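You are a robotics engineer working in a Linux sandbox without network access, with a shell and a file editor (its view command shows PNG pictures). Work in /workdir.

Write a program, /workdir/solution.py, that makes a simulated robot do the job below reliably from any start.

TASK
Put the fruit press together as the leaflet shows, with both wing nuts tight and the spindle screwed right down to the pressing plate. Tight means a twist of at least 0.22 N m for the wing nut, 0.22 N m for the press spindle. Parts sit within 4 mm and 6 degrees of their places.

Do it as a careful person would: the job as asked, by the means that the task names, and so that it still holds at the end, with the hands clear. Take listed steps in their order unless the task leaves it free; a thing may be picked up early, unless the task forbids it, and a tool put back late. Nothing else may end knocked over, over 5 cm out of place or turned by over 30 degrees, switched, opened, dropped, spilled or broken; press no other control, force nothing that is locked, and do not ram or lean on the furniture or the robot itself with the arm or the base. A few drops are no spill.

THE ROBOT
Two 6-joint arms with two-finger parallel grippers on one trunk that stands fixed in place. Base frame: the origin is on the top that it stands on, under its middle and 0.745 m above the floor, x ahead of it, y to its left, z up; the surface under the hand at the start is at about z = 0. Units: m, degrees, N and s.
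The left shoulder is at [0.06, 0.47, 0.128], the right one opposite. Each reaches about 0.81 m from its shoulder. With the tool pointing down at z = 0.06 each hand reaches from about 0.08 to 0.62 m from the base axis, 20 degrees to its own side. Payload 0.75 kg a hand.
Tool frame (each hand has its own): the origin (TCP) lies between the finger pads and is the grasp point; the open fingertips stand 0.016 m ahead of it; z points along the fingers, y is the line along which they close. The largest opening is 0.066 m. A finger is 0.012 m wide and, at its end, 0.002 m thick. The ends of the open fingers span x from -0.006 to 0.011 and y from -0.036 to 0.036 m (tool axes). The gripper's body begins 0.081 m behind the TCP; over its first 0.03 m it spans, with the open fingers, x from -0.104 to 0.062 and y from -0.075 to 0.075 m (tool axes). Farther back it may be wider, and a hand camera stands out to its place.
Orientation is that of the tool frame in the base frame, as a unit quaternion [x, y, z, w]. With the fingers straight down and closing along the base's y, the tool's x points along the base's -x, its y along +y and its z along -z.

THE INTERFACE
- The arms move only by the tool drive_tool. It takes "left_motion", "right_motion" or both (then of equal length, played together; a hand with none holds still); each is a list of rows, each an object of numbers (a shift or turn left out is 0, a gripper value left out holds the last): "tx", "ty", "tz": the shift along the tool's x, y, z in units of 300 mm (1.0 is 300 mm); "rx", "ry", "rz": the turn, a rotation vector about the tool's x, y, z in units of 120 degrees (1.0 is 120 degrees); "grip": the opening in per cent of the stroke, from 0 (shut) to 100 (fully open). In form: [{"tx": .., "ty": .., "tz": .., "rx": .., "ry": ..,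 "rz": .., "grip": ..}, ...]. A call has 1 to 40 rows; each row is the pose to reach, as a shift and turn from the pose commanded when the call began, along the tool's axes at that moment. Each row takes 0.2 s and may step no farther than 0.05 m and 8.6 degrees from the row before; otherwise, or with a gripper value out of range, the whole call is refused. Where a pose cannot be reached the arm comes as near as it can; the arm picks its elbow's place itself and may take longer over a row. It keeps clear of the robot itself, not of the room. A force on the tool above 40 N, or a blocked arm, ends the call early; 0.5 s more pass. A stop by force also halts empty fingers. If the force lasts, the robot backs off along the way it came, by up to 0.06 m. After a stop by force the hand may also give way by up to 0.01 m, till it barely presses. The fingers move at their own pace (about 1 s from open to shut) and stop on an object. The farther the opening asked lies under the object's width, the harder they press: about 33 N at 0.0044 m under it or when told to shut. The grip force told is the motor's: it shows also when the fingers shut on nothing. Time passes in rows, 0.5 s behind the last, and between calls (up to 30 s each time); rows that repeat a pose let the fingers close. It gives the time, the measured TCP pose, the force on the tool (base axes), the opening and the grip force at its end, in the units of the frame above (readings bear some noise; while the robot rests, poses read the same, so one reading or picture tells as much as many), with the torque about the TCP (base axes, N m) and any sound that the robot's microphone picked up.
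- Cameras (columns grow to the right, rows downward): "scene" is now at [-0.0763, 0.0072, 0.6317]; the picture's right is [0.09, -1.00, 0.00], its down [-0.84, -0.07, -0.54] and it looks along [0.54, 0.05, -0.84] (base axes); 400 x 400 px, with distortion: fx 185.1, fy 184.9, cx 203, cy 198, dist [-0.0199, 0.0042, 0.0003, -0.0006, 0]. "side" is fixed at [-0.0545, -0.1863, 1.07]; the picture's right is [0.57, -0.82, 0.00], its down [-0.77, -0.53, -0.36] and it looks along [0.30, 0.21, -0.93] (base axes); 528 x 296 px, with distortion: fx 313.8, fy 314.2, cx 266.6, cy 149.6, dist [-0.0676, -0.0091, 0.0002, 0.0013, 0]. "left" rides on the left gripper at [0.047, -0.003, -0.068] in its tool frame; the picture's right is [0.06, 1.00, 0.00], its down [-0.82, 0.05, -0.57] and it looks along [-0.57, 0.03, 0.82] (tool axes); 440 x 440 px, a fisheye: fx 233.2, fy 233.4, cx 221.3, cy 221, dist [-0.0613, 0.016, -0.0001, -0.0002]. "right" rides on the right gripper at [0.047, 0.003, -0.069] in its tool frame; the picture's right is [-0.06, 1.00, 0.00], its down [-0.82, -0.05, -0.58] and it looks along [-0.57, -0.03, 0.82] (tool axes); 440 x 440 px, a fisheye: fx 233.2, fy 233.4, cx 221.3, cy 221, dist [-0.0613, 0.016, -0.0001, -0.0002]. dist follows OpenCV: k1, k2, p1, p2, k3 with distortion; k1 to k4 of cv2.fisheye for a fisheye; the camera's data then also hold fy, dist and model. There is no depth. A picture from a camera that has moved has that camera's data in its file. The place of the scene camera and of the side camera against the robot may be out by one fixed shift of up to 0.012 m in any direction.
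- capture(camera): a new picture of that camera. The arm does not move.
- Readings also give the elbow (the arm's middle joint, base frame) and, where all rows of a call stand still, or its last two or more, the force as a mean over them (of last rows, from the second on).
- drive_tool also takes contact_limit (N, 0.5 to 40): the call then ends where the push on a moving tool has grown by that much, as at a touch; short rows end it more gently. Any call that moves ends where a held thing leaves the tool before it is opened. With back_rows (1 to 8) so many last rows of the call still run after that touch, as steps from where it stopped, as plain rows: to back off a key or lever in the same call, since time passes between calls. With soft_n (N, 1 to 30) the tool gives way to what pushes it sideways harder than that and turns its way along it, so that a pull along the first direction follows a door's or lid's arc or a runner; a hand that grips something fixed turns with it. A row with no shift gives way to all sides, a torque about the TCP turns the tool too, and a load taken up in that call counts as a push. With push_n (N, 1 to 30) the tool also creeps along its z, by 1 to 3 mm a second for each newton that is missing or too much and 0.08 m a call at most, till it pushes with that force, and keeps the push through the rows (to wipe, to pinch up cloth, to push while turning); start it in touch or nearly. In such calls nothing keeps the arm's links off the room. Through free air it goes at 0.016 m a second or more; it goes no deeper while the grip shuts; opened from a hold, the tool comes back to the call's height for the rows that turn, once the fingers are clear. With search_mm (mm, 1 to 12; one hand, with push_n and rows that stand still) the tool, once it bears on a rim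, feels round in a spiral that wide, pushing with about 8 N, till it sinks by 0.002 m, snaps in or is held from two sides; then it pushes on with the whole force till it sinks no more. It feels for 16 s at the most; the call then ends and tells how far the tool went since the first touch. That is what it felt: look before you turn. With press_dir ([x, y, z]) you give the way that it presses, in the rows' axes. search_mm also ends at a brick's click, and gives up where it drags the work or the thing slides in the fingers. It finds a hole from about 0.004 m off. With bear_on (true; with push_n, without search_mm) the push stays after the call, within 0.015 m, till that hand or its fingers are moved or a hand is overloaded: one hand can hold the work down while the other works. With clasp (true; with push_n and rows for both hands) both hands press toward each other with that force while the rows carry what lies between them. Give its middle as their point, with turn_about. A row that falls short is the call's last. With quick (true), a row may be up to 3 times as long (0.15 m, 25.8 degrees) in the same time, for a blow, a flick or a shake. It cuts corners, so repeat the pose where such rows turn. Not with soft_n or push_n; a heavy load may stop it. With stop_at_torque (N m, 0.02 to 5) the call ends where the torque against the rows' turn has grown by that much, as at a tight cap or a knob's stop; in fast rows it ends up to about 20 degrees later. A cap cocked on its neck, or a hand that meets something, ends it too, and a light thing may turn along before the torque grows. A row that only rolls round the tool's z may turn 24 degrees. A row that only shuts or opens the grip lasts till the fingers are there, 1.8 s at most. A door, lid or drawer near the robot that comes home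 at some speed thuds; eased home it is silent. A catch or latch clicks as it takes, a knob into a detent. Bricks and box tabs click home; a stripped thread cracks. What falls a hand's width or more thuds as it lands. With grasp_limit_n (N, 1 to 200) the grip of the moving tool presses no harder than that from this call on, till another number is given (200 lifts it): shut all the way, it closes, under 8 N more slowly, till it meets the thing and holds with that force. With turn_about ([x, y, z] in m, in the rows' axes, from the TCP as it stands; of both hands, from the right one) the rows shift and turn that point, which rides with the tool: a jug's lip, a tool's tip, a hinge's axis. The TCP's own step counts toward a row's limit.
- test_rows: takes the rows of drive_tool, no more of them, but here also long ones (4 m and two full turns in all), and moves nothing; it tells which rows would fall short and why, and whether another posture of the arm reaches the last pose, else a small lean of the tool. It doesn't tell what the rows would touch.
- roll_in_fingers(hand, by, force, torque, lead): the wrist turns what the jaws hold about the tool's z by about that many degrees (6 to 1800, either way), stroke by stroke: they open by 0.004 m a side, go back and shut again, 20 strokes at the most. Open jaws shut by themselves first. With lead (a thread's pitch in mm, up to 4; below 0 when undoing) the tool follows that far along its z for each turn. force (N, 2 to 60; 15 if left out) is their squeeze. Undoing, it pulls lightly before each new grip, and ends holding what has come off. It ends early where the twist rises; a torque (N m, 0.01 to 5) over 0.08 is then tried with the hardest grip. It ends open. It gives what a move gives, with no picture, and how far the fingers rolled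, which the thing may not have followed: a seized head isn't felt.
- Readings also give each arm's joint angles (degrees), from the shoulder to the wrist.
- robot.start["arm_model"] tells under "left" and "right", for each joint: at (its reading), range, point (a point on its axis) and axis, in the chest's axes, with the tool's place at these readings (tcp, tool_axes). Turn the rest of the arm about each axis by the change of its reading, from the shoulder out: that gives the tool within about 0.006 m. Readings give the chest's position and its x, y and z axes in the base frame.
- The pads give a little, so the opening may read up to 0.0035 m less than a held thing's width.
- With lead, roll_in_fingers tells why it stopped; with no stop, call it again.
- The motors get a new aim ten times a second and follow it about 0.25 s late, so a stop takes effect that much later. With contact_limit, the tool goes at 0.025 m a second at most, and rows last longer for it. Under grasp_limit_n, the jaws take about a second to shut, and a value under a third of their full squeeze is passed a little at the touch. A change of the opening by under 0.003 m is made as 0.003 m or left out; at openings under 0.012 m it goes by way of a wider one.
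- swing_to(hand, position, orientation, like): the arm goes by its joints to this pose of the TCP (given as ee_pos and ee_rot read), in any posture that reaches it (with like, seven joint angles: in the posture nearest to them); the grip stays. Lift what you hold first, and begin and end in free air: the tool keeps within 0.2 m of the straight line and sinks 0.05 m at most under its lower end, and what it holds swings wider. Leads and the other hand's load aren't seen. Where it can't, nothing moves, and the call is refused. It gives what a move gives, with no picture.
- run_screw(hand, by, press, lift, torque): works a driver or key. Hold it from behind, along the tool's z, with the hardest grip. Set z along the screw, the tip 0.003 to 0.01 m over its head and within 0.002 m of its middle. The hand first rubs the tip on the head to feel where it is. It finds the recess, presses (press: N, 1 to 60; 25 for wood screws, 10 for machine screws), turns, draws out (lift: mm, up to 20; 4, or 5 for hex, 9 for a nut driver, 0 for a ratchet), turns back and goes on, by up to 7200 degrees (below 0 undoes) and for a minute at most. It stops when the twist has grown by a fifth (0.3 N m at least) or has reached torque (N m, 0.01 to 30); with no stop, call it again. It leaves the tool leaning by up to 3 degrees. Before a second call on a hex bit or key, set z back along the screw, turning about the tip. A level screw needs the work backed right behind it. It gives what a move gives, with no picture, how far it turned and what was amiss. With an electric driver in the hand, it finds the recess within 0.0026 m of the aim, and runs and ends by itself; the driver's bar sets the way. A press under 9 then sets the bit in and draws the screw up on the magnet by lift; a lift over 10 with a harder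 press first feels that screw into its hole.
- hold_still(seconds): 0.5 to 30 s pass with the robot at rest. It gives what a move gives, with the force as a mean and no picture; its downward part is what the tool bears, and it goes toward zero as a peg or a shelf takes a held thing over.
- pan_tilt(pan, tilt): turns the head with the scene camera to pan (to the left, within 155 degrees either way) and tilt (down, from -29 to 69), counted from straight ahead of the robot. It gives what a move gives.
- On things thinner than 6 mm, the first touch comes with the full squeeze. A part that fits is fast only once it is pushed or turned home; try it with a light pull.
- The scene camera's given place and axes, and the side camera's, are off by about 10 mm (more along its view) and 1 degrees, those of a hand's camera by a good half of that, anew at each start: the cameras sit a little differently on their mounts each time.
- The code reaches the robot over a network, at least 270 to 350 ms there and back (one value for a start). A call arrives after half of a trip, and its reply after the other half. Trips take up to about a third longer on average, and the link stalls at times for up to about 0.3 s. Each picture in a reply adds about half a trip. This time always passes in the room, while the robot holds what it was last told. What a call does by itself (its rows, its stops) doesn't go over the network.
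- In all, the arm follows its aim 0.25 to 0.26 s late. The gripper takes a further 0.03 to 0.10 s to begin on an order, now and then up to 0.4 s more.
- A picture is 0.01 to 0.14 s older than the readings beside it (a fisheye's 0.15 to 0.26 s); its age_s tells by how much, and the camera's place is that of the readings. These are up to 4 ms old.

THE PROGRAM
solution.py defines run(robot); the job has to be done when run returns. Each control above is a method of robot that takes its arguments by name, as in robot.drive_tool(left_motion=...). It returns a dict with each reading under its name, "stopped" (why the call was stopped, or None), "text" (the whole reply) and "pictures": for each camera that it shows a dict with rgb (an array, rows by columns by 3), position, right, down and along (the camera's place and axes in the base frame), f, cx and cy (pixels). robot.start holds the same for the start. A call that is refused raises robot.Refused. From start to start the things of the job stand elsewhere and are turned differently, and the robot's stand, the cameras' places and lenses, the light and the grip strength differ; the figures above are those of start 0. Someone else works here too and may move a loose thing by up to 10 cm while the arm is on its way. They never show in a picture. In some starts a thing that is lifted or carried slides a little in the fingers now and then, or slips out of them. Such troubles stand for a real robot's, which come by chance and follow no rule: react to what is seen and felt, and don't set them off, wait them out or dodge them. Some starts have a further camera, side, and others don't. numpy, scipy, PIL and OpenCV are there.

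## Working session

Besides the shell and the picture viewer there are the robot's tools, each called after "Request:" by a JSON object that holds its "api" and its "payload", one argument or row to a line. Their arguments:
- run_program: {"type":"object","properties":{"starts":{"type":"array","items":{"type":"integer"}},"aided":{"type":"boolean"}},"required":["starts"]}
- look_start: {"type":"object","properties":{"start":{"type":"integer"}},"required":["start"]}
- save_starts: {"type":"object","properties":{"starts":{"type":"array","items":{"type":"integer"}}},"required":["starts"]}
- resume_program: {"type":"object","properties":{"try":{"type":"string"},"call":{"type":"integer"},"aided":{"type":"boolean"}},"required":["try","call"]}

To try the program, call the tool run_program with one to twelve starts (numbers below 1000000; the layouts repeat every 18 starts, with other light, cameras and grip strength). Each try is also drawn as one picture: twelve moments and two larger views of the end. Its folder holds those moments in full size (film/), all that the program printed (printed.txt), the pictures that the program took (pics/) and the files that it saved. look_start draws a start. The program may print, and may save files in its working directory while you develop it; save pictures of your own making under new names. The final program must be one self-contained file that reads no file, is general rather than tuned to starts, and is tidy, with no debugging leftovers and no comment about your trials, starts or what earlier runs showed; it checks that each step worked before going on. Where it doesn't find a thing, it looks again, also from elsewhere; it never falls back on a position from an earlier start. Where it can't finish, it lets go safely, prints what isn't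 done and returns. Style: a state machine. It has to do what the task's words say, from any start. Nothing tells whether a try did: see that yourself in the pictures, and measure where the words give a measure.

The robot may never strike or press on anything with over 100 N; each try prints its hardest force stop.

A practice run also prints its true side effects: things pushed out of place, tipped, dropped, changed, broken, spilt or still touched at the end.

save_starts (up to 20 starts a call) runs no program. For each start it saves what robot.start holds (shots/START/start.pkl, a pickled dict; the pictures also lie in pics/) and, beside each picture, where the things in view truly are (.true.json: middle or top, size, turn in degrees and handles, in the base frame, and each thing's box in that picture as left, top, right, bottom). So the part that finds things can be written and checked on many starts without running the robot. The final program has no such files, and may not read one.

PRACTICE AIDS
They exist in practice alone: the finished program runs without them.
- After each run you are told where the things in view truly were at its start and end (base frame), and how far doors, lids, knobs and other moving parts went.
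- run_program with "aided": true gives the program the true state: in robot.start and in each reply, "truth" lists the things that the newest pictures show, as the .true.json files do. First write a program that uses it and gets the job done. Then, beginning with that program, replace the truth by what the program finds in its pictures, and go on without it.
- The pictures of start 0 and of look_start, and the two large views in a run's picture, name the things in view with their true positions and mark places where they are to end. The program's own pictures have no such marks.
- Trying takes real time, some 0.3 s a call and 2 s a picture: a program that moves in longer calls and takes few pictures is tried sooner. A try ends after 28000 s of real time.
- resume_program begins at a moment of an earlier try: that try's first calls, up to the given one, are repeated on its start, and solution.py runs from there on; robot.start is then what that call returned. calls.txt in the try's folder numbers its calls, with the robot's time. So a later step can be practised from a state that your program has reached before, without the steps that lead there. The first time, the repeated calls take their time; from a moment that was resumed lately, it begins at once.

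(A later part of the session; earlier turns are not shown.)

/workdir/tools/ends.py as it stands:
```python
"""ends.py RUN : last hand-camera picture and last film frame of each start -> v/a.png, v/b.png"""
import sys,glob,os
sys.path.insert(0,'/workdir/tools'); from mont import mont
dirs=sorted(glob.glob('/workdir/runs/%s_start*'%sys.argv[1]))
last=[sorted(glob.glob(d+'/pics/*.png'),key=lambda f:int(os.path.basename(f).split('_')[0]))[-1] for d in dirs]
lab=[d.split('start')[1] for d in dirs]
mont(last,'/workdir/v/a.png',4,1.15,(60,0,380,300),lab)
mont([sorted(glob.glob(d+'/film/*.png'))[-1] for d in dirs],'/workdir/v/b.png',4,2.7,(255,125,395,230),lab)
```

Request:
{"api": "run_program", "payload": {
  "starts": [136,137,138,139,140,141,142,143,144,145,146,147],
  "aided": false
}}

```text
start 136: the program ran to its end; ended at 1686 s after 786 calls; force stops 0; side effects: none; picture: runs/024_start136/film.png
truly, at the start (base frame, m): press stave middle [0.205, 0.334, 0.06], turned -73.0 degrees; press stave middle [0.216, 0.296, 0.06], turned -73.0 degrees; press stave middle [0.228, 0.257, 0.06], turned -73.0 degrees; press stave middle [0.239, 0.219, 0.06], turned -73.0 degrees; press stave middle [0.251, 0.181, 0.06], turned -73.0 degrees; press stave middle [0.262, 0.142, 0.06], turned -73.0 degrees; press stave middle [0.29, -0.234, 0.06], turned -109.0 degrees; press stave middle [0.277, -0.272, 0.06], turned -109.0 degrees; press stave middle [0.264, -0.31, 0.06], turned -109.0 degrees; press stave middle [0.252, -0.348, 0.06], turned -109.0 degrees; press stave middle [0.239, -0.386, 0.06], turned -109.0 degrees; press stave middle [0.226, -0.424, 0.06], turned -109.0 degrees; press hoop middle [0.414, 0.195, 0.007], turned -88.0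 degrees; pressing plate middle [0.491, -0.09, 0.056], turned -77.0 degrees; press beam middle [0.373, -0.311, 0.006], turned -86.0 degrees; wing nut middle [0.52, -0.208, 0.009], turned 3.0 degrees
truly, at the end (base frame, m): press stave middle [0.381, -0.05, 0.074], turned 90.0 degrees; press stave middle [0.372, -0.019, 0.074], turned -59.0 degrees; press stave middle [0.32, 0.011, 0.074], turned 0.0 degrees; press stave middle [0.29, 0.003, 0.074], turned 30.0 degrees; press stave middle [0.268, -0.02, 0.074], turned -120.0 degrees; press stave middle [0.373, -0.08, 0.074], turned -120.0 degrees; press stave middle [0.32, -0.11, 0.074], turned 0.0 degrees; press stave middle [0.351, -0.102, 0.074], turned 30.0 degrees; press stave middle [0.29, -0.102, 0.074], turned -30.0 degrees; press stave middle [0.268, -0.08, 0.074], turned 120.0 degrees; press stave middle [0.26, -0.05, 0.074], turned 90.0 degrees; press hoop middle [0.321, -0.049, 0.117], turned -7.0 degrees; pressing plate middle [0.32, -0.048, 0.082], turned -76.0 degrees; press beam middle [0.32, -0.049, 0.156], turned -89.0 degrees; wing nut middle [0.319, 0.055, 0.173], turned -166.0 degrees; wing nut middle [0.321, -0.155, 0.174], turned -99.0 degrees
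left wing nut: tight at 0.55 N m
right wing nut: the nut is not where it was
right wing nut: tight at 0.40 N m
spindle: tight at 0.37 N m
The press is together.

start 137: the program ran to its end; ended at 1592 s after 808 calls; force stops 0; side effects: none; picture: runs/024_start137/film.png
truly, at the start (base frame, m): press stave middle [0.198, 0.32, 0.06], turned -100.0 degrees; press stave middle [0.191, 0.28, 0.06], turned -100.0 degrees; press stave middle [0.184, 0.241, 0.06], turned -100.0 degrees; press stave middle [0.176, 0.202, 0.06], turned -100.0 degrees; press stave middle [0.169, 0.162, 0.06], turned -100.0 degrees; press stave middle [0.162, 0.123, 0.06], turned -100.0 degrees; press stave middle [0.191, -0.22, 0.06], turned -63.0 degrees; press stave middle [0.209, -0.256, 0.06], turned -63.0 degrees; press stave middle [0.227, -0.292, 0.06], turned -63.0 degrees; press stave middle [0.245, -0.327, 0.06], turned -63.0 degrees; press stave middle [0.264, -0.363, 0.06], turned -63.0 degrees; press stave middle [0.282, -0.399, 0.06], turned -63.0 degrees; press hoop middle [0.437, 0.202, 0.007], turned 146.0 degrees; pressing plate middle [0.486, 0.371, 0.056], turned 177.0 degrees; press beam middle [0.36, -0.325, 0.006], turned -90.0 degrees; wing nut middle [0.458, -0.225, 0.009], turned -105.0 degrees
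truly, at the end (base frame, m): press stave middle [0.373, -0.021, 0.074], turned 118.0 degrees; press stave middle [0.351, 0.001, 0.074], turned -31.0 degrees; press stave middle [0.291, 0.002, 0.074], turned -151.0 degrees; press stave middle [0.268, -0.02, 0.074], turned 60.0 degrees; press stave middle [0.321, 0.01, 0.074], turned 179.0 degrees; press stave middle [0.381, -0.051, 0.074], turned -91.0 degrees; press stave middle [0.372, -0.081, 0.074], turned -121.0 degrees; press stave middle [0.35, -0.103, 0.074], turned 29.0 degrees; press stave middle [0.32, -0.111, 0.074], turned -1.0 degrees; press stave middle [0.289, -0.102, 0.074], turned -31.0 degrees; press stave middle [0.268, -0.08, 0.074], turned -60.0 degrees; press stave middle [0.259, -0.05, 0.074], turned -91.0 degrees; press hoop middle [0.319, -0.051, 0.117], turned 129.0 degrees; pressing plate middle [0.32, -0.051, 0.082], turned -154.0 degrees; press beam middle [0.321, -0.051, 0.156], turned -91.0 degrees; wing nut middle [0.319, -0.156, 0.173], turned -155.0 degrees
left wing nut: tight at 0.40 N m
right wing nut: tight at 0.42 N m
spindle: tight at 0.35 N m
The press is together.

start 138: the program ran to its end; ended at 1655 s after 800 calls; force stops 0; side effects: none; picture: runs/024_start138/film.png
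truly, at the start (base frame, m): press stave middle [0.215, 0.354, 0.06], turned -76.0 degrees; press stave middle [0.225, 0.315, 0.06], turned -76.0 degrees; press stave middle [0.235, 0.277, 0.06], turned -76.0 degrees; press stave middle [0.245, 0.238, 0.06], turned -76.0 degrees; press stave middle [0.255, 0.199, 0.06], turned -76.0 degrees; press stave middle [0.265, 0.16, 0.06], turned -76.0 degrees; press stave middle [0.224, -0.254, 0.06], turned -94.0 degrees; press stave middle [0.222, -0.294, 0.06], turned -94.0 degrees; press stave middle [0.219, -0.334, 0.06], turned -94.0 degrees; press stave middle [0.216, -0.374, 0.06], turned -94.0 degrees; press stave middle [0.214, -0.413, 0.06], turned -94.0 degrees; press stave middle [0.211, -0.453, 0.06], turned -94.0 degrees; press hoop middle [0.425, 0.168, 0.007], turned -100.0 degrees; pressing plate middle [0.536, 0.336, 0.056], turned -111.0 degrees; press beam middle [0.308, -0.356, 0.006], turned -98.0 degrees; wing nut middle [0.49, -0.21, 0.009], turned 15.0 degrees
truly, at the end (base frame, m): press stave middle [0.38, -0.05, 0.074], turned 90.0 degrees; press stave middle [0.372, -0.019, 0.074], turned 120.0 degrees; press stave middle [0.35, 0.003, 0.074], turned 150.0 degrees; press stave middle [0.319, 0.011, 0.074], turned 1.0 degrees; press stave middle [0.289, 0.003, 0.074], turned 30.0 degrees; press stave middle [0.267, -0.02, 0.074], turned 60.0 degrees; press stave middle [0.35, -0.102, 0.074], turned -149.0 degrees; press stave middle [0.32, -0.11, 0.074], turned -180.0 degrees; press stave middle [0.29, -0.103, 0.074], turned 150.0 degrees; press stave middle [0.268, -0.081, 0.074], turned 120.0 degrees; press stave middle [0.259, -0.05, 0.074], turned 90.0 degrees; press stave middle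 [0.372, -0.08, 0.074], turned 60.0 degrees; press hoop middle [0.319, -0.05, 0.117], turned -176.0 degrees; pressing plate middle [0.319, -0.049, 0.082], turned -81.0 degrees; press beam middle [0.319, -0.049, 0.156], turned 91.0 degrees; wing nut middle [0.32, -0.155, 0.174], turned 35.0 degrees
left wing nut: the nut is not where it was
left wing nut: tight at 0.37 N m
right wing nut: missed the nut
right wing nut: missed the nut
right wing nut: tight at 0.38 N m
spindle: tight at 0.37 N m
The press is together.

start 139: the program ran to its end; ended at 1539 s after 765 calls; force stops 0; side effects: none; picture: runs/024_start139/film.png
truly, at the start (base frame, m): press stave middle [0.247, 0.436, 0.06], turned -98.0 degrees; press stave middle [0.242, 0.397, 0.06], turned -98.0 degrees; press stave middle [0.237, 0.357, 0.06], turned -98.0 degrees; press stave middle [0.232, 0.317, 0.06], turned -98.0 degrees; press stave middle [0.226, 0.278, 0.06], turned -98.0 degrees; press stave middle [0.221, 0.238, 0.06], turned -98.0 degrees; press stave middle [0.218, -0.153, 0.06], turned -109.0 degrees; press stave middle [0.205, -0.191, 0.06], turned -109.0 degrees; press stave middle [0.192, -0.229, 0.06], turned -109.0 degrees; press stave middle [0.179, -0.267, 0.06], turned -109.0 degrees; press stave middle [0.166, -0.304, 0.06], turned -109.0 degrees; press stave middle [0.153, -0.342, 0.06], turned -109.0 degrees; press hoop middle [0.4, 0.269, 0.007], turned 175.0 degrees; pressing plate middle [0.427, 0.448, 0.056], turned -95.0 degrees; press beam middle [0.514, 0.007, 0.006], turned 79.0 degrees; wing nut middle [0.375, -0.163, 0.009], turned -161.0 degrees
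truly, at the end (base frame, m): press stave middle [0.381, 0.051, 0.074], turned 90.0 degrees; press stave middle [0.372, 0.08, 0.074], turned 120.0 degrees; press stave middle [0.35, 0.102, 0.074], turned 150.0 degrees; press stave middle [0.319, 0.111, 0.074], turned -180.0 degrees; press stave middle [0.29, 0.103, 0.074], turned -150.0 degrees; press stave middle [0.267, 0.08, 0.074], turned -120.0 degrees; press stave middle [0.32, -0.01, 0.074], turned -180.0 degrees; press stave middle [0.29, -0.002, 0.074], turned -30.0 degrees; press stave middle [0.268, 0.02, 0.074], turned -60.0 degrees; press stave middle [0.259, 0.05, 0.074], turned -90.0 degrees; press stave middle [0.351, -0.002, 0.074], turned -150.0 degrees; press stave middle [0.372, 0.02, 0.074], turned -120.0 degrees; press hoop middle [0.321, 0.049, 0.117], turned -172.0 degrees; pressing plate middle [0.321, 0.05, 0.082], turned -95.0 degrees; press beam middle [0.32, 0.05, 0.156], turned 90.0 degrees; wing nut middle [0.32, -0.055, 0.173], turned -148.0 degrees
left wing nut: tight at 0.39 N m
right wing nut: tight at 0.36 N m
spindle: tight at 0.39 N m
The press is together.

start 140: the program ran to its end; ended at 1571 s after 779 calls; force stops 0; side effects: none; picture: runs/024_start140/film.png
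truly, at the start (base frame, m): press stave middle [0.268, 0.432, 0.06], turned -113.0 degrees; press stave middle [0.253, 0.395, 0.06], turned -113.0 degrees; press stave middle [0.237, 0.358, 0.06], turned -113.0 degrees; press stave middle [0.222, 0.322, 0.06], turned -113.0 degrees; press stave middle [0.207, 0.285, 0.06], turned -113.0 degrees; press stave middle [0.191, 0.248, 0.06], turned -113.0 degrees; press stave middle [0.233, -0.123, 0.06], turned -96.0 degrees; press stave middle [0.229, -0.163, 0.06], turned -96.0 degrees; press stave middle [0.224, -0.203, 0.06], turned -96.0 degrees; press stave middle [0.22, -0.243, 0.06], turned -96.0 degrees; press stave middle [0.216, -0.282, 0.06], turned -96.0 degrees; press stave middle [0.212, -0.322, 0.06], turned -96.0 degrees; press hoop middle [0.428, 0.279, 0.007], turned -92.0 degrees; pressing plate middle [0.515, 0.441, 0.056], turned 17.0 degrees; press beam middle [0.32, -0.241, 0.006], turned -95.0 degrees; wing nut middle [0.45, -0.05, 0.009], turned 138.0 degrees
truly, at the end (base frame, m): press stave middle [0.381, 0.05, 0.074], turned 90.0 degrees; press stave middle [0.373, 0.08, 0.074], turned 120.0 degrees; press stave middle [0.351, 0.102, 0.074], turned 150.0 degrees; press stave middle [0.32, 0.11, 0.074], turned 180.0 degrees; press stave middle [0.29, 0.102, 0.074], turned -150.0 degrees; press stave middle [0.268, 0.08, 0.074], turned -120.0 degrees; press stave middle [0.372, 0.02, 0.074], turned -120.0 degrees; press stave middle [0.35, -0.003, 0.074], turned -150.0 degrees; press stave middle [0.319, -0.011, 0.074], turned 179.0 degrees; press stave middle [0.289, -0.002, 0.074], turned -30.0 degrees; press stave middle [0.267, 0.02, 0.074], turned -60.0 degrees; press stave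 middle [0.259, 0.051, 0.074], turned -90.0 degrees; press hoop middle [0.32, 0.048, 0.117], turned -108.0 degrees; pressing plate middle [0.319, 0.049, 0.082], turned 17.0 degrees; press beam middle [0.32, 0.051, 0.156], turned -90.0 degrees; wing nut middle [0.319, -0.055, 0.174], turned -160.0 degrees
left wing nut: tight at 0.41 N m
right wing nut: tight at 0.38 N m
spindle: tight at 0.36 N m
The press is together.

start 141: the program ran to its end; ended at 1588 s after 789 calls; force stops 0; side effects: none; picture: runs/024_start141/film.png
truly, at the start (base frame, m): press stave middle [0.281, 0.401, 0.06], turned -86.0 degrees; press stave middle [0.284, 0.361, 0.06], turned -86.0 degrees; press stave middle [0.287, 0.321, 0.06], turned -86.0 degrees; press stave middle [0.29, 0.281, 0.06], turned -86.0 degrees; press stave middle [0.293, 0.241, 0.06], turned -86.0 degrees; press stave middle [0.296, 0.202, 0.06], turned -86.0 degrees; press stave middle [0.244, -0.169, 0.06], turned -86.0 degrees; press stave middle [0.246, -0.209, 0.06], turned -86.0 degrees; press stave middle [0.249, -0.249, 0.06], turned -86.0 degrees; press stave middle [0.252, -0.289, 0.06], turned -86.0 degrees; press stave middle [0.254, -0.328, 0.06], turned -86.0 degrees; press stave middle [0.257, -0.368, 0.06], turned -86.0 degrees; press hoop middle [0.422, 0.231, 0.007], turned -96.0 degrees; pressing plate middle [0.518, 0.399, 0.056], turned 89.0 degrees; press beam middle [0.333, -0.313, 0.006], turned 90.0 degrees; wing nut middle [0.506, -0.113, 0.012], turned -99.0 degrees
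truly, at the end (base frame, m): press stave middle [0.381, 0.001, 0.074], turned 91.0 degrees; press stave middle [0.372, 0.031, 0.074], turned 120.0 degrees; press stave middle [0.35, 0.053, 0.074], turned 151.0 degrees; press stave middle [0.32, 0.061, 0.074], turned -180.0 degrees; press stave middle [0.29, 0.053, 0.074], turned -150.0 degrees; press stave middle [0.268, 0.031, 0.074], turned -120.0 degrees; press stave middle [0.373, -0.03, 0.074], turned -120.0 degrees; press stave middle [0.35, -0.052, 0.074], turned 30.0 degrees; press stave middle [0.32, -0.06, 0.074], turned 0.0 degrees; press stave middle [0.29, -0.052, 0.074], turned -30.0 degrees; press stave middle [0.268, -0.03, 0.074], turned -60.0 degrees; press stave middle [0.26, 0.0, 0.074], turned -90.0 degrees; press hoop middle [0.32, -0.001, 0.117], turned -82.0 degrees; pressing plate middle [0.32, -0.001, 0.082], turned 88.0 degrees; press beam middle [0.321, 0.001, 0.156], turned 90.0 degrees; wing nut middle [0.32, 0.105, 0.173], turned -72.0 degrees
left wing nut: tight at 0.45 N m
right wing nut: tight at 0.42 N m
spindle: tight at 0.40 N m
The press is together.

start 142: the program ran to its end; ended at 1665 s after 774 calls; force stops 0; side effects: none; picture: runs/024_start142/film.png
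truly, at the start (base frame, m): press stave middle [0.227, 0.419, 0.06], turned -85.0 degrees; press stave middle [0.23, 0.379, 0.06], turned -85.0 degrees; press stave middle [0.234, 0.339, 0.06], turned -85.0 degrees; press stave middle [0.237, 0.299, 0.06], turned -85.0 degrees; press stave middle [0.24, 0.259, 0.06], turned -85.0 degrees; press stave middle [0.243, 0.22, 0.06], turned -85.0 degrees; press stave middle [0.086, -0.125, 0.06], turned -74.0 degrees; press stave middle [0.097, -0.164, 0.06], turned -74.0 degrees; press stave middle [0.108, -0.202, 0.06], turned -74.0 degrees; press stave middle [0.119, -0.241, 0.06], turned -74.0 degrees; press stave middle [0.129, -0.279, 0.06], turned -74.0 degrees; press stave middle [0.14, -0.317, 0.06], turned -74.0 degrees; press hoop middle [0.378, 0.287, 0.007], turned -90.0 degrees; pressing plate middle [0.038, 0.115, 0.056], turned -3.0 degrees; press beam middle [0.437, 0.041, 0.006], turned -103.0 degrees; wing nut middle [0.321, -0.141, 0.009], turned -70.0 degrees
truly, at the end (base frame, m): press stave middle [0.331, 0.05, 0.074], turned 90.0 degrees; press stave middle [0.322, 0.08, 0.074], turned 120.0 degrees; press stave middle [0.301, 0.102, 0.074], turned 150.0 degrees; press stave middle [0.24, 0.103, 0.074], turned -150.0 degrees; press stave middle [0.27, 0.111, 0.074], turned 0.0 degrees; press stave middle [0.218, 0.08, 0.074], turned 60.0 degrees; press stave middle [0.322, 0.02, 0.074], turned -120.0 degrees; press stave middle [0.27, -0.011, 0.074], turned 180.0 degrees; press stave middle [0.3, -0.002, 0.074], turned 30.0 degrees; press stave middle [0.24, -0.002, 0.074], turned -30.0 degrees; press stave middle [0.218, 0.02, 0.074], turned 120.0 degrees; press stave middle [0.21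, 0.05, 0.074], turned 89.0 degrees; press hoop middle [0.271, 0.049, 0.117], turned 77.0 degrees; pressing plate middle [0.27, 0.049, 0.082], turned -3.0 degrees; press beam middle [0.271, 0.049, 0.156], turned -90.0 degrees; wing nut middle [0.27, 0.155, 0.174], turned 123.0 degrees
left wing nut: tight at 0.42 N m
right wing nut: tight at 0.35 N m
spindle: tight at 0.36 N m
The press is together.

start 143: the program ran to its end; ended at 1608 s after 780 calls; force stops 0; side effects: none; picture: runs/024_start143/film.png
truly, at the start (base frame, m): press stave middle [0.169, 0.349, 0.06], turned -83.0 degrees; press stave middle [0.174, 0.309, 0.06], turned -83.0 degrees; press stave middle [0.179, 0.269, 0.06], turned -83.0 degrees; press stave middle [0.184, 0.23, 0.06], turned -83.0 degrees; press stave middle [0.19, 0.19, 0.06], turned -83.0 degrees; press stave middle [0.195, 0.15, 0.06], turned -83.0 degrees; press stave middle [0.18, -0.27, 0.06], turned -68.0 degrees; press stave middle [0.195, -0.307, 0.06], turned -68.0 degrees; press stave middle [0.21, -0.344, 0.06], turned -68.0 degrees; press stave middle [0.225, -0.381, 0.06], turned -68.0 degrees; press stave middle [0.241, -0.418, 0.06], turned -68.0 degrees; press stave middle [0.256, -0.455, 0.06], turned -68.0 degrees; press hoop middle [0.39, 0.179, 0.007], turned -20.0 degrees; pressing plate middle [0.342, 0.359, 0.056], turned 54.0 degrees; press beam middle [0.356, -0.376, 0.006], turned -98.0 degrees; wing nut middle [0.538, -0.172, 0.009], turned 14.0 degrees
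truly, at the end (base frame, m): press stave middle [0.38, -0.05, 0.074], turned 90.0 degrees; press stave middle [0.372, -0.02, 0.074], turned 119.0 degrees; press stave middle [0.35, 0.002, 0.074], turned -30.0 degrees; press stave middle [0.289, 0.002, 0.074], turned 30.0 degrees; press stave middle [0.319, 0.01, 0.074], turned 0.0 degrees; press stave middle [0.267, -0.02, 0.074], turned -120.0 degrees; press stave middle [0.372, -0.081, 0.074], turned 60.0 degrees; press stave middle [0.35, -0.103, 0.074], turned 30.0 degrees; press stave middle [0.319, -0.111, 0.074], turned 0.0 degrees; press stave middle [0.289, -0.103, 0.074], turned -30.0 degrees; press stave middle [0.267, -0.081, 0.074], turned -60.0 degrees; press stave middle [0.259, -0.05, 0.074], turned -90.0 degrees; press hoop middle [0.32, -0.052, 0.117], turned 26.0 degrees; pressing plate middle [0.319, -0.051, 0.082], turned 84.0 degrees; press beam middle [0.319, -0.05, 0.156], turned -90.0 degrees; wing nut middle [0.319, -0.155, 0.174], turned 48.0 degrees
left wing nut: tight at 0.41 N m
right wing nut: tight at 0.43 N m
spindle: tight at 0.35 N m
The press is together.

start 144: the program ran to its end; ended at 1610 s after 774 calls; force stops 0; side effects: none; picture: runs/024_start144/film.png
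truly, at the start (base frame, m): press stave middle [0.261, 0.44, 0.06], turned -116.0 degrees; press stave middle [0.244, 0.404, 0.06], turned -116.0 degrees; press stave middle [0.226, 0.368, 0.06], turned -116.0 degrees; press stave middle [0.209, 0.332, 0.06], turned -116.0 degrees; press stave middle [0.191, 0.296, 0.06], turned -116.0 degrees; press stave middle [0.173, 0.26, 0.06], turned -116.0 degrees; press stave middle [0.23, -0.162, 0.06], turned -90.0 degrees; press stave middle [0.23, -0.202, 0.06], turned -90.0 degrees; press stave middle [0.23, -0.242, 0.06], turned -90.0 degrees; press stave middle [0.23, -0.282, 0.06], turned -90.0 degrees; press stave middle [0.23, -0.322, 0.06], turned -90.0 degrees; press stave middle [0.23, -0.362, 0.06], turned -90.0 degrees; press hoop middle [0.461, 0.261, 0.007], turned -92.0 degrees; pressing plate middle [0.414, 0.414, 0.056], turned -102.0 degrees; press beam middle [0.36, -0.215, 0.006], turned -95.0 degrees; wing nut middle [0.528, -0.016, 0.009], turned -164.0 degrees
truly, at the end (base frame, m): press stave middle [0.381, 0.048, 0.074], turned 89.0 degrees; press stave middle [0.373, 0.079, 0.074], turned 119.0 degrees; press stave middle [0.351, 0.102, 0.074], turned 149.0 degrees; press stave middle [0.321, 0.11, 0.074], turned 179.0 degrees; press stave middle [0.29, 0.102, 0.074], turned -151.0 degrees; press stave middle [0.268, 0.081, 0.074], turned -122.0 degrees; press stave middle [0.372, 0.019, 0.074], turned -121.0 degrees; press stave middle [0.35, -0.003, 0.074], turned 30.0 degrees; press stave middle [0.319, -0.011, 0.074], turned 179.0 degrees; press stave middle [0.289, -0.003, 0.074], turned -31.0 degrees; press stave middle [0.267, 0.02, 0.074], turned -61.0 degrees; press stave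 middle [0.26, 0.05, 0.074], turned -91.0 degrees; press hoop middle [0.321, 0.049, 0.117], turned -79.0 degrees; pressing plate middle [0.321, 0.049, 0.082], turned -102.0 degrees; press beam middle [0.32, 0.05, 0.156], turned -91.0 degrees; wing nut middle [0.321, 0.154, 0.174], turned 79.0 degrees
left wing nut: tight at 0.38 N m
right wing nut: tight at 0.38 N m
spindle: tight at 0.59 N m
The press is together.

start 145: the program ran to its end; ended at 1600 s after 755 calls; force stops 0; side effects: none; picture: runs/024_start145/film.png
truly, at the start (base frame, m): press stave middle [0.298, 0.454, 0.06], turned -97.0 degrees; press stave middle [0.293, 0.415, 0.06], turned -97.0 degrees; press stave middle [0.288, 0.375, 0.06], turned -97.0 degrees; press stave middle [0.282, 0.335, 0.06], turned -97.0 degrees; press stave middle [0.277, 0.296, 0.06], turned -97.0 degrees; press stave middle [0.272, 0.256, 0.06], turned -97.0 degrees; press stave middle [0.142, -0.149, 0.06], turned -68.0 degrees; press stave middle [0.157, -0.187, 0.06], turned -68.0 degrees; press stave middle [0.172, -0.224, 0.06], turned -68.0 degrees; press stave middle [0.187, -0.261, 0.06], turned -68.0 degrees; press stave middle [0.202, -0.298, 0.06], turned -68.0 degrees; press stave middle [0.217, -0.335, 0.06], turned -68.0 degrees; press hoop middle [0.438, 0.276, 0.007], turned -101.0 degrees; pressing plate middle [0.481, 0.441, 0.056], turned -12.0 degrees; press beam middle [0.3, -0.256, 0.006], turned -82.0 degrees; wing nut middle [0.411, -0.155, 0.009], turned 154.0 degrees
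truly, at the end (base frame, m): press stave middle [0.38, 0.049, 0.074], turned 89.0 degrees; press stave middle [0.372, 0.079, 0.074], turned 119.0 degrees; press stave middle [0.351, 0.102, 0.074], turned 150.0 degrees; press stave middle [0.321, 0.11, 0.074], turned 180.0 degrees; press stave middle [0.29, 0.103, 0.074], turned -150.0 degrees; press stave middle [0.268, 0.081, 0.074], turned -120.0 degrees; press stave middle [0.319, -0.01, 0.074], turned -1.0 degrees; press stave middle [0.372, 0.019, 0.074], turned -121.0 degrees; press stave middle [0.35, -0.003, 0.074], turned -150.0 degrees; press stave middle [0.289, -0.002, 0.074], turned -31.0 degrees; press stave middle [0.267, 0.02, 0.074], turned -61.0 degrees; press stave middle [0.259, 0.05, 0.074], turned -90.0 degrees; press hoop middle [0.321, 0.049, 0.117], turned -57.0 degrees; pressing plate middle [0.321, 0.05, 0.082], turned -12.0 degrees; press beam middle [0.321, 0.05, 0.156], turned -91.0 degrees; wing nut middle [0.321, 0.155, 0.174], turned -178.0 degrees
left wing nut: tight at 0.38 N m
right wing nut: tight at 0.38 N m
spindle: tight at 0.36 N m
The press is together.

start 146: the program ran to its end; ended at 1646 s after 761 calls; force stops 0; side effects: none; picture: runs/024_start146/film.png
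truly, at the start (base frame, m): press stave middle [0.09, 0.277, 0.06], turned -82.0 degrees; press stave middle [0.096, 0.237, 0.06], turned -82.0 degrees; press stave middle [0.102, 0.198, 0.06], turned -82.0 degrees; press stave middle [0.107, 0.158, 0.06], turned -82.0 degrees; press stave middle [0.113, 0.118, 0.06], turned -82.0 degrees; press stave middle [0.119, 0.079, 0.06], turned -82.0 degrees; press stave middle [0.228, -0.278, 0.06], turned -97.0 degrees; press stave middle [0.223, -0.318, 0.06], turned -97.0 degrees; press stave middle [0.218, -0.358, 0.06], turned -97.0 degrees; press stave middle [0.213, -0.397, 0.06], turned -97.0 degrees; press stave middle [0.208, -0.437, 0.06], turned -97.0 degrees; press stave middle [0.202, -0.477, 0.06], turned -97.0 degrees; press hoop middle [0.304, 0.112, 0.007], turned -90.0 degrees; pressing plate middle [0.316, 0.301, 0.056], turned -94.0 degrees; press beam middle [0.294, -0.379, 0.006], turned -91.0 degrees; wing nut middle [0.437, -0.222, 0.009], turned 27.0 degrees
truly, at the end (base frame, m): press stave middle [0.218, -0.07, 0.074], turned -120.0 degrees; press stave middle [0.3, -0.048, 0.074], turned -30.0 degrees; press stave middle [0.239, -0.048, 0.074], turned -150.0 degrees; press stave middle [0.27, -0.04, 0.074], turned 180.0 degrees; press stave middle [0.33, -0.1, 0.074], turned -90.0 degrees; press stave middle [0.322, -0.07, 0.074], turned 119.0 degrees; press stave middle [0.3, -0.152, 0.074], turned 30.0 degrees; press stave middle [0.27, -0.16, 0.074], turned 180.0 degrees; press stave middle [0.24, -0.153, 0.074], turned 150.0 degrees; press stave middle [0.217, -0.131, 0.074], turned 120.0 degrees; press stave middle [0.209, -0.1, 0.074], turned 90.0 degrees; press stave middle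 [0.322, -0.131, 0.074], turned 60.0 degrees; press hoop middle [0.27, -0.099, 0.117], turned 18.0 degrees; pressing plate middle [0.271, -0.1, 0.082], turned -65.0 degrees; press beam middle [0.269, -0.099, 0.156], turned 90.0 degrees; wing nut middle [0.27, 0.005, 0.174], turned -133.0 degrees
left wing nut: tight at 0.38 N m
right wing nut: tight at 0.41 N m
spindle: tight at 0.39 N m
The press is together.

start 147: the program ran to its end; ended at 2706 s after 1232 calls; force stops 0; side effects: none; picture: runs/024_start147/film.png
truly, at the start (base frame, m): press stave middle [0.283, 0.412, 0.06], turned -111.0 degrees; press stave middle [0.268, 0.375, 0.06], turned -111.0 degrees; press stave middle [0.254, 0.337, 0.06], turned -111.0 degrees; press stave middle [0.239, 0.3, 0.06], turned -111.0 degrees; press stave middle [0.224, 0.263, 0.06], turned -111.0 degrees; press stave middle [0.21, 0.225, 0.06], turned -111.0 degrees; press stave middle [0.212, -0.143, 0.06], turned -106.0 degrees; press stave middle [0.201, -0.182, 0.06], turned -106.0 degrees; press stave middle [0.19, -0.22, 0.06], turned -106.0 degrees; press stave middle [0.179, -0.259, 0.06], turned -106.0 degrees; press stave middle [0.168, -0.297, 0.06], turned -106.0 degrees; press stave middle [0.157, -0.335, 0.06], turned -106.0 degrees; press hoop middle [0.437, 0.285, 0.007], turned -82.0 degrees; pressing plate middle [0.509, 0.445, 0.056], turned 104.0 degrees; press beam middle [0.325, -0.351, 0.006], turned 89.0 degrees; wing nut middle [0.547, 0.045, 0.009], turned 54.0 degrees
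truly, at the end (base frame, m): press stave middle [0.372, 0.08, 0.074], turned 120.0 degrees; press stave middle [0.35, 0.102, 0.074], turned 150.0 degrees; press stave middle [0.32, 0.111, 0.074], turned -180.0 degrees; press stave middle [0.29, 0.102, 0.074], turned -150.0 degrees; press stave middle [0.267, 0.08, 0.074], turned -120.0 degrees; press stave middle [0.32, -0.011, 0.074], turned 180.0 degrees; press stave middle [0.29, -0.003, 0.074], turned -30.0 degrees; press stave middle [0.267, 0.02, 0.074], turned -60.0 degrees; press stave middle [0.26, 0.05, 0.074], turned -90.0 degrees; press stave middle [0.35, -0.003, 0.074], turned -150.0 degrees; press stave middle [0.372, 0.02, 0.074], turned -120.0 degrees; press hoop middle [0.321, 0.051, 0.117], turned -96.0 degrees; pressing plate middle [0.319, 0.051, 0.082], turned 103.0 degrees; press beam middle [0.32, 0.051, 0.156], turned 90.0 degrees; wing nut middle [0.36, 0.036, 0.052], turned 51.0 degrees; wing nut middle [0.32, 0.155, 0.173], turned -167.0 degrees
left wing nut: tight at 0.41 N m
right wing nut: the left arm was stopped
right wing nut: the nut has left the fingers
right wing nut: no way to take the nut
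right wing nut: cannot find the nut
right wing nut: no way to take the nut
right wing nut: no way to take the nut
right wing nut: cannot find the nut
right wing nut: no way to take the nut
right wing nut: cannot find the nut
right wing nut: no way to take the nut
right wing nut: cannot find the nut
Not done: right wing nut, spindle.
```

```bash
cd /workdir && cmp solution.py old/final_b.py && echo same && python tools/ends.py 024 && ls v/
```

```text
same
a.png
b.png
c.png
d.png
d1.txt
d2.txt
dry0.txt
dry1.txt
dry10.txt
dry11.txt
dry12.txt
dry13.txt
dry14.txt
dry15.txt
dry16.txt
dry17.txt
dry2.txt
dry3.txt
dry4.txt
dry5.txt
dry6.txt
dry7.txt
dry8.txt
dry9.txt
dryx.txt
nut.png
spindle.png
```

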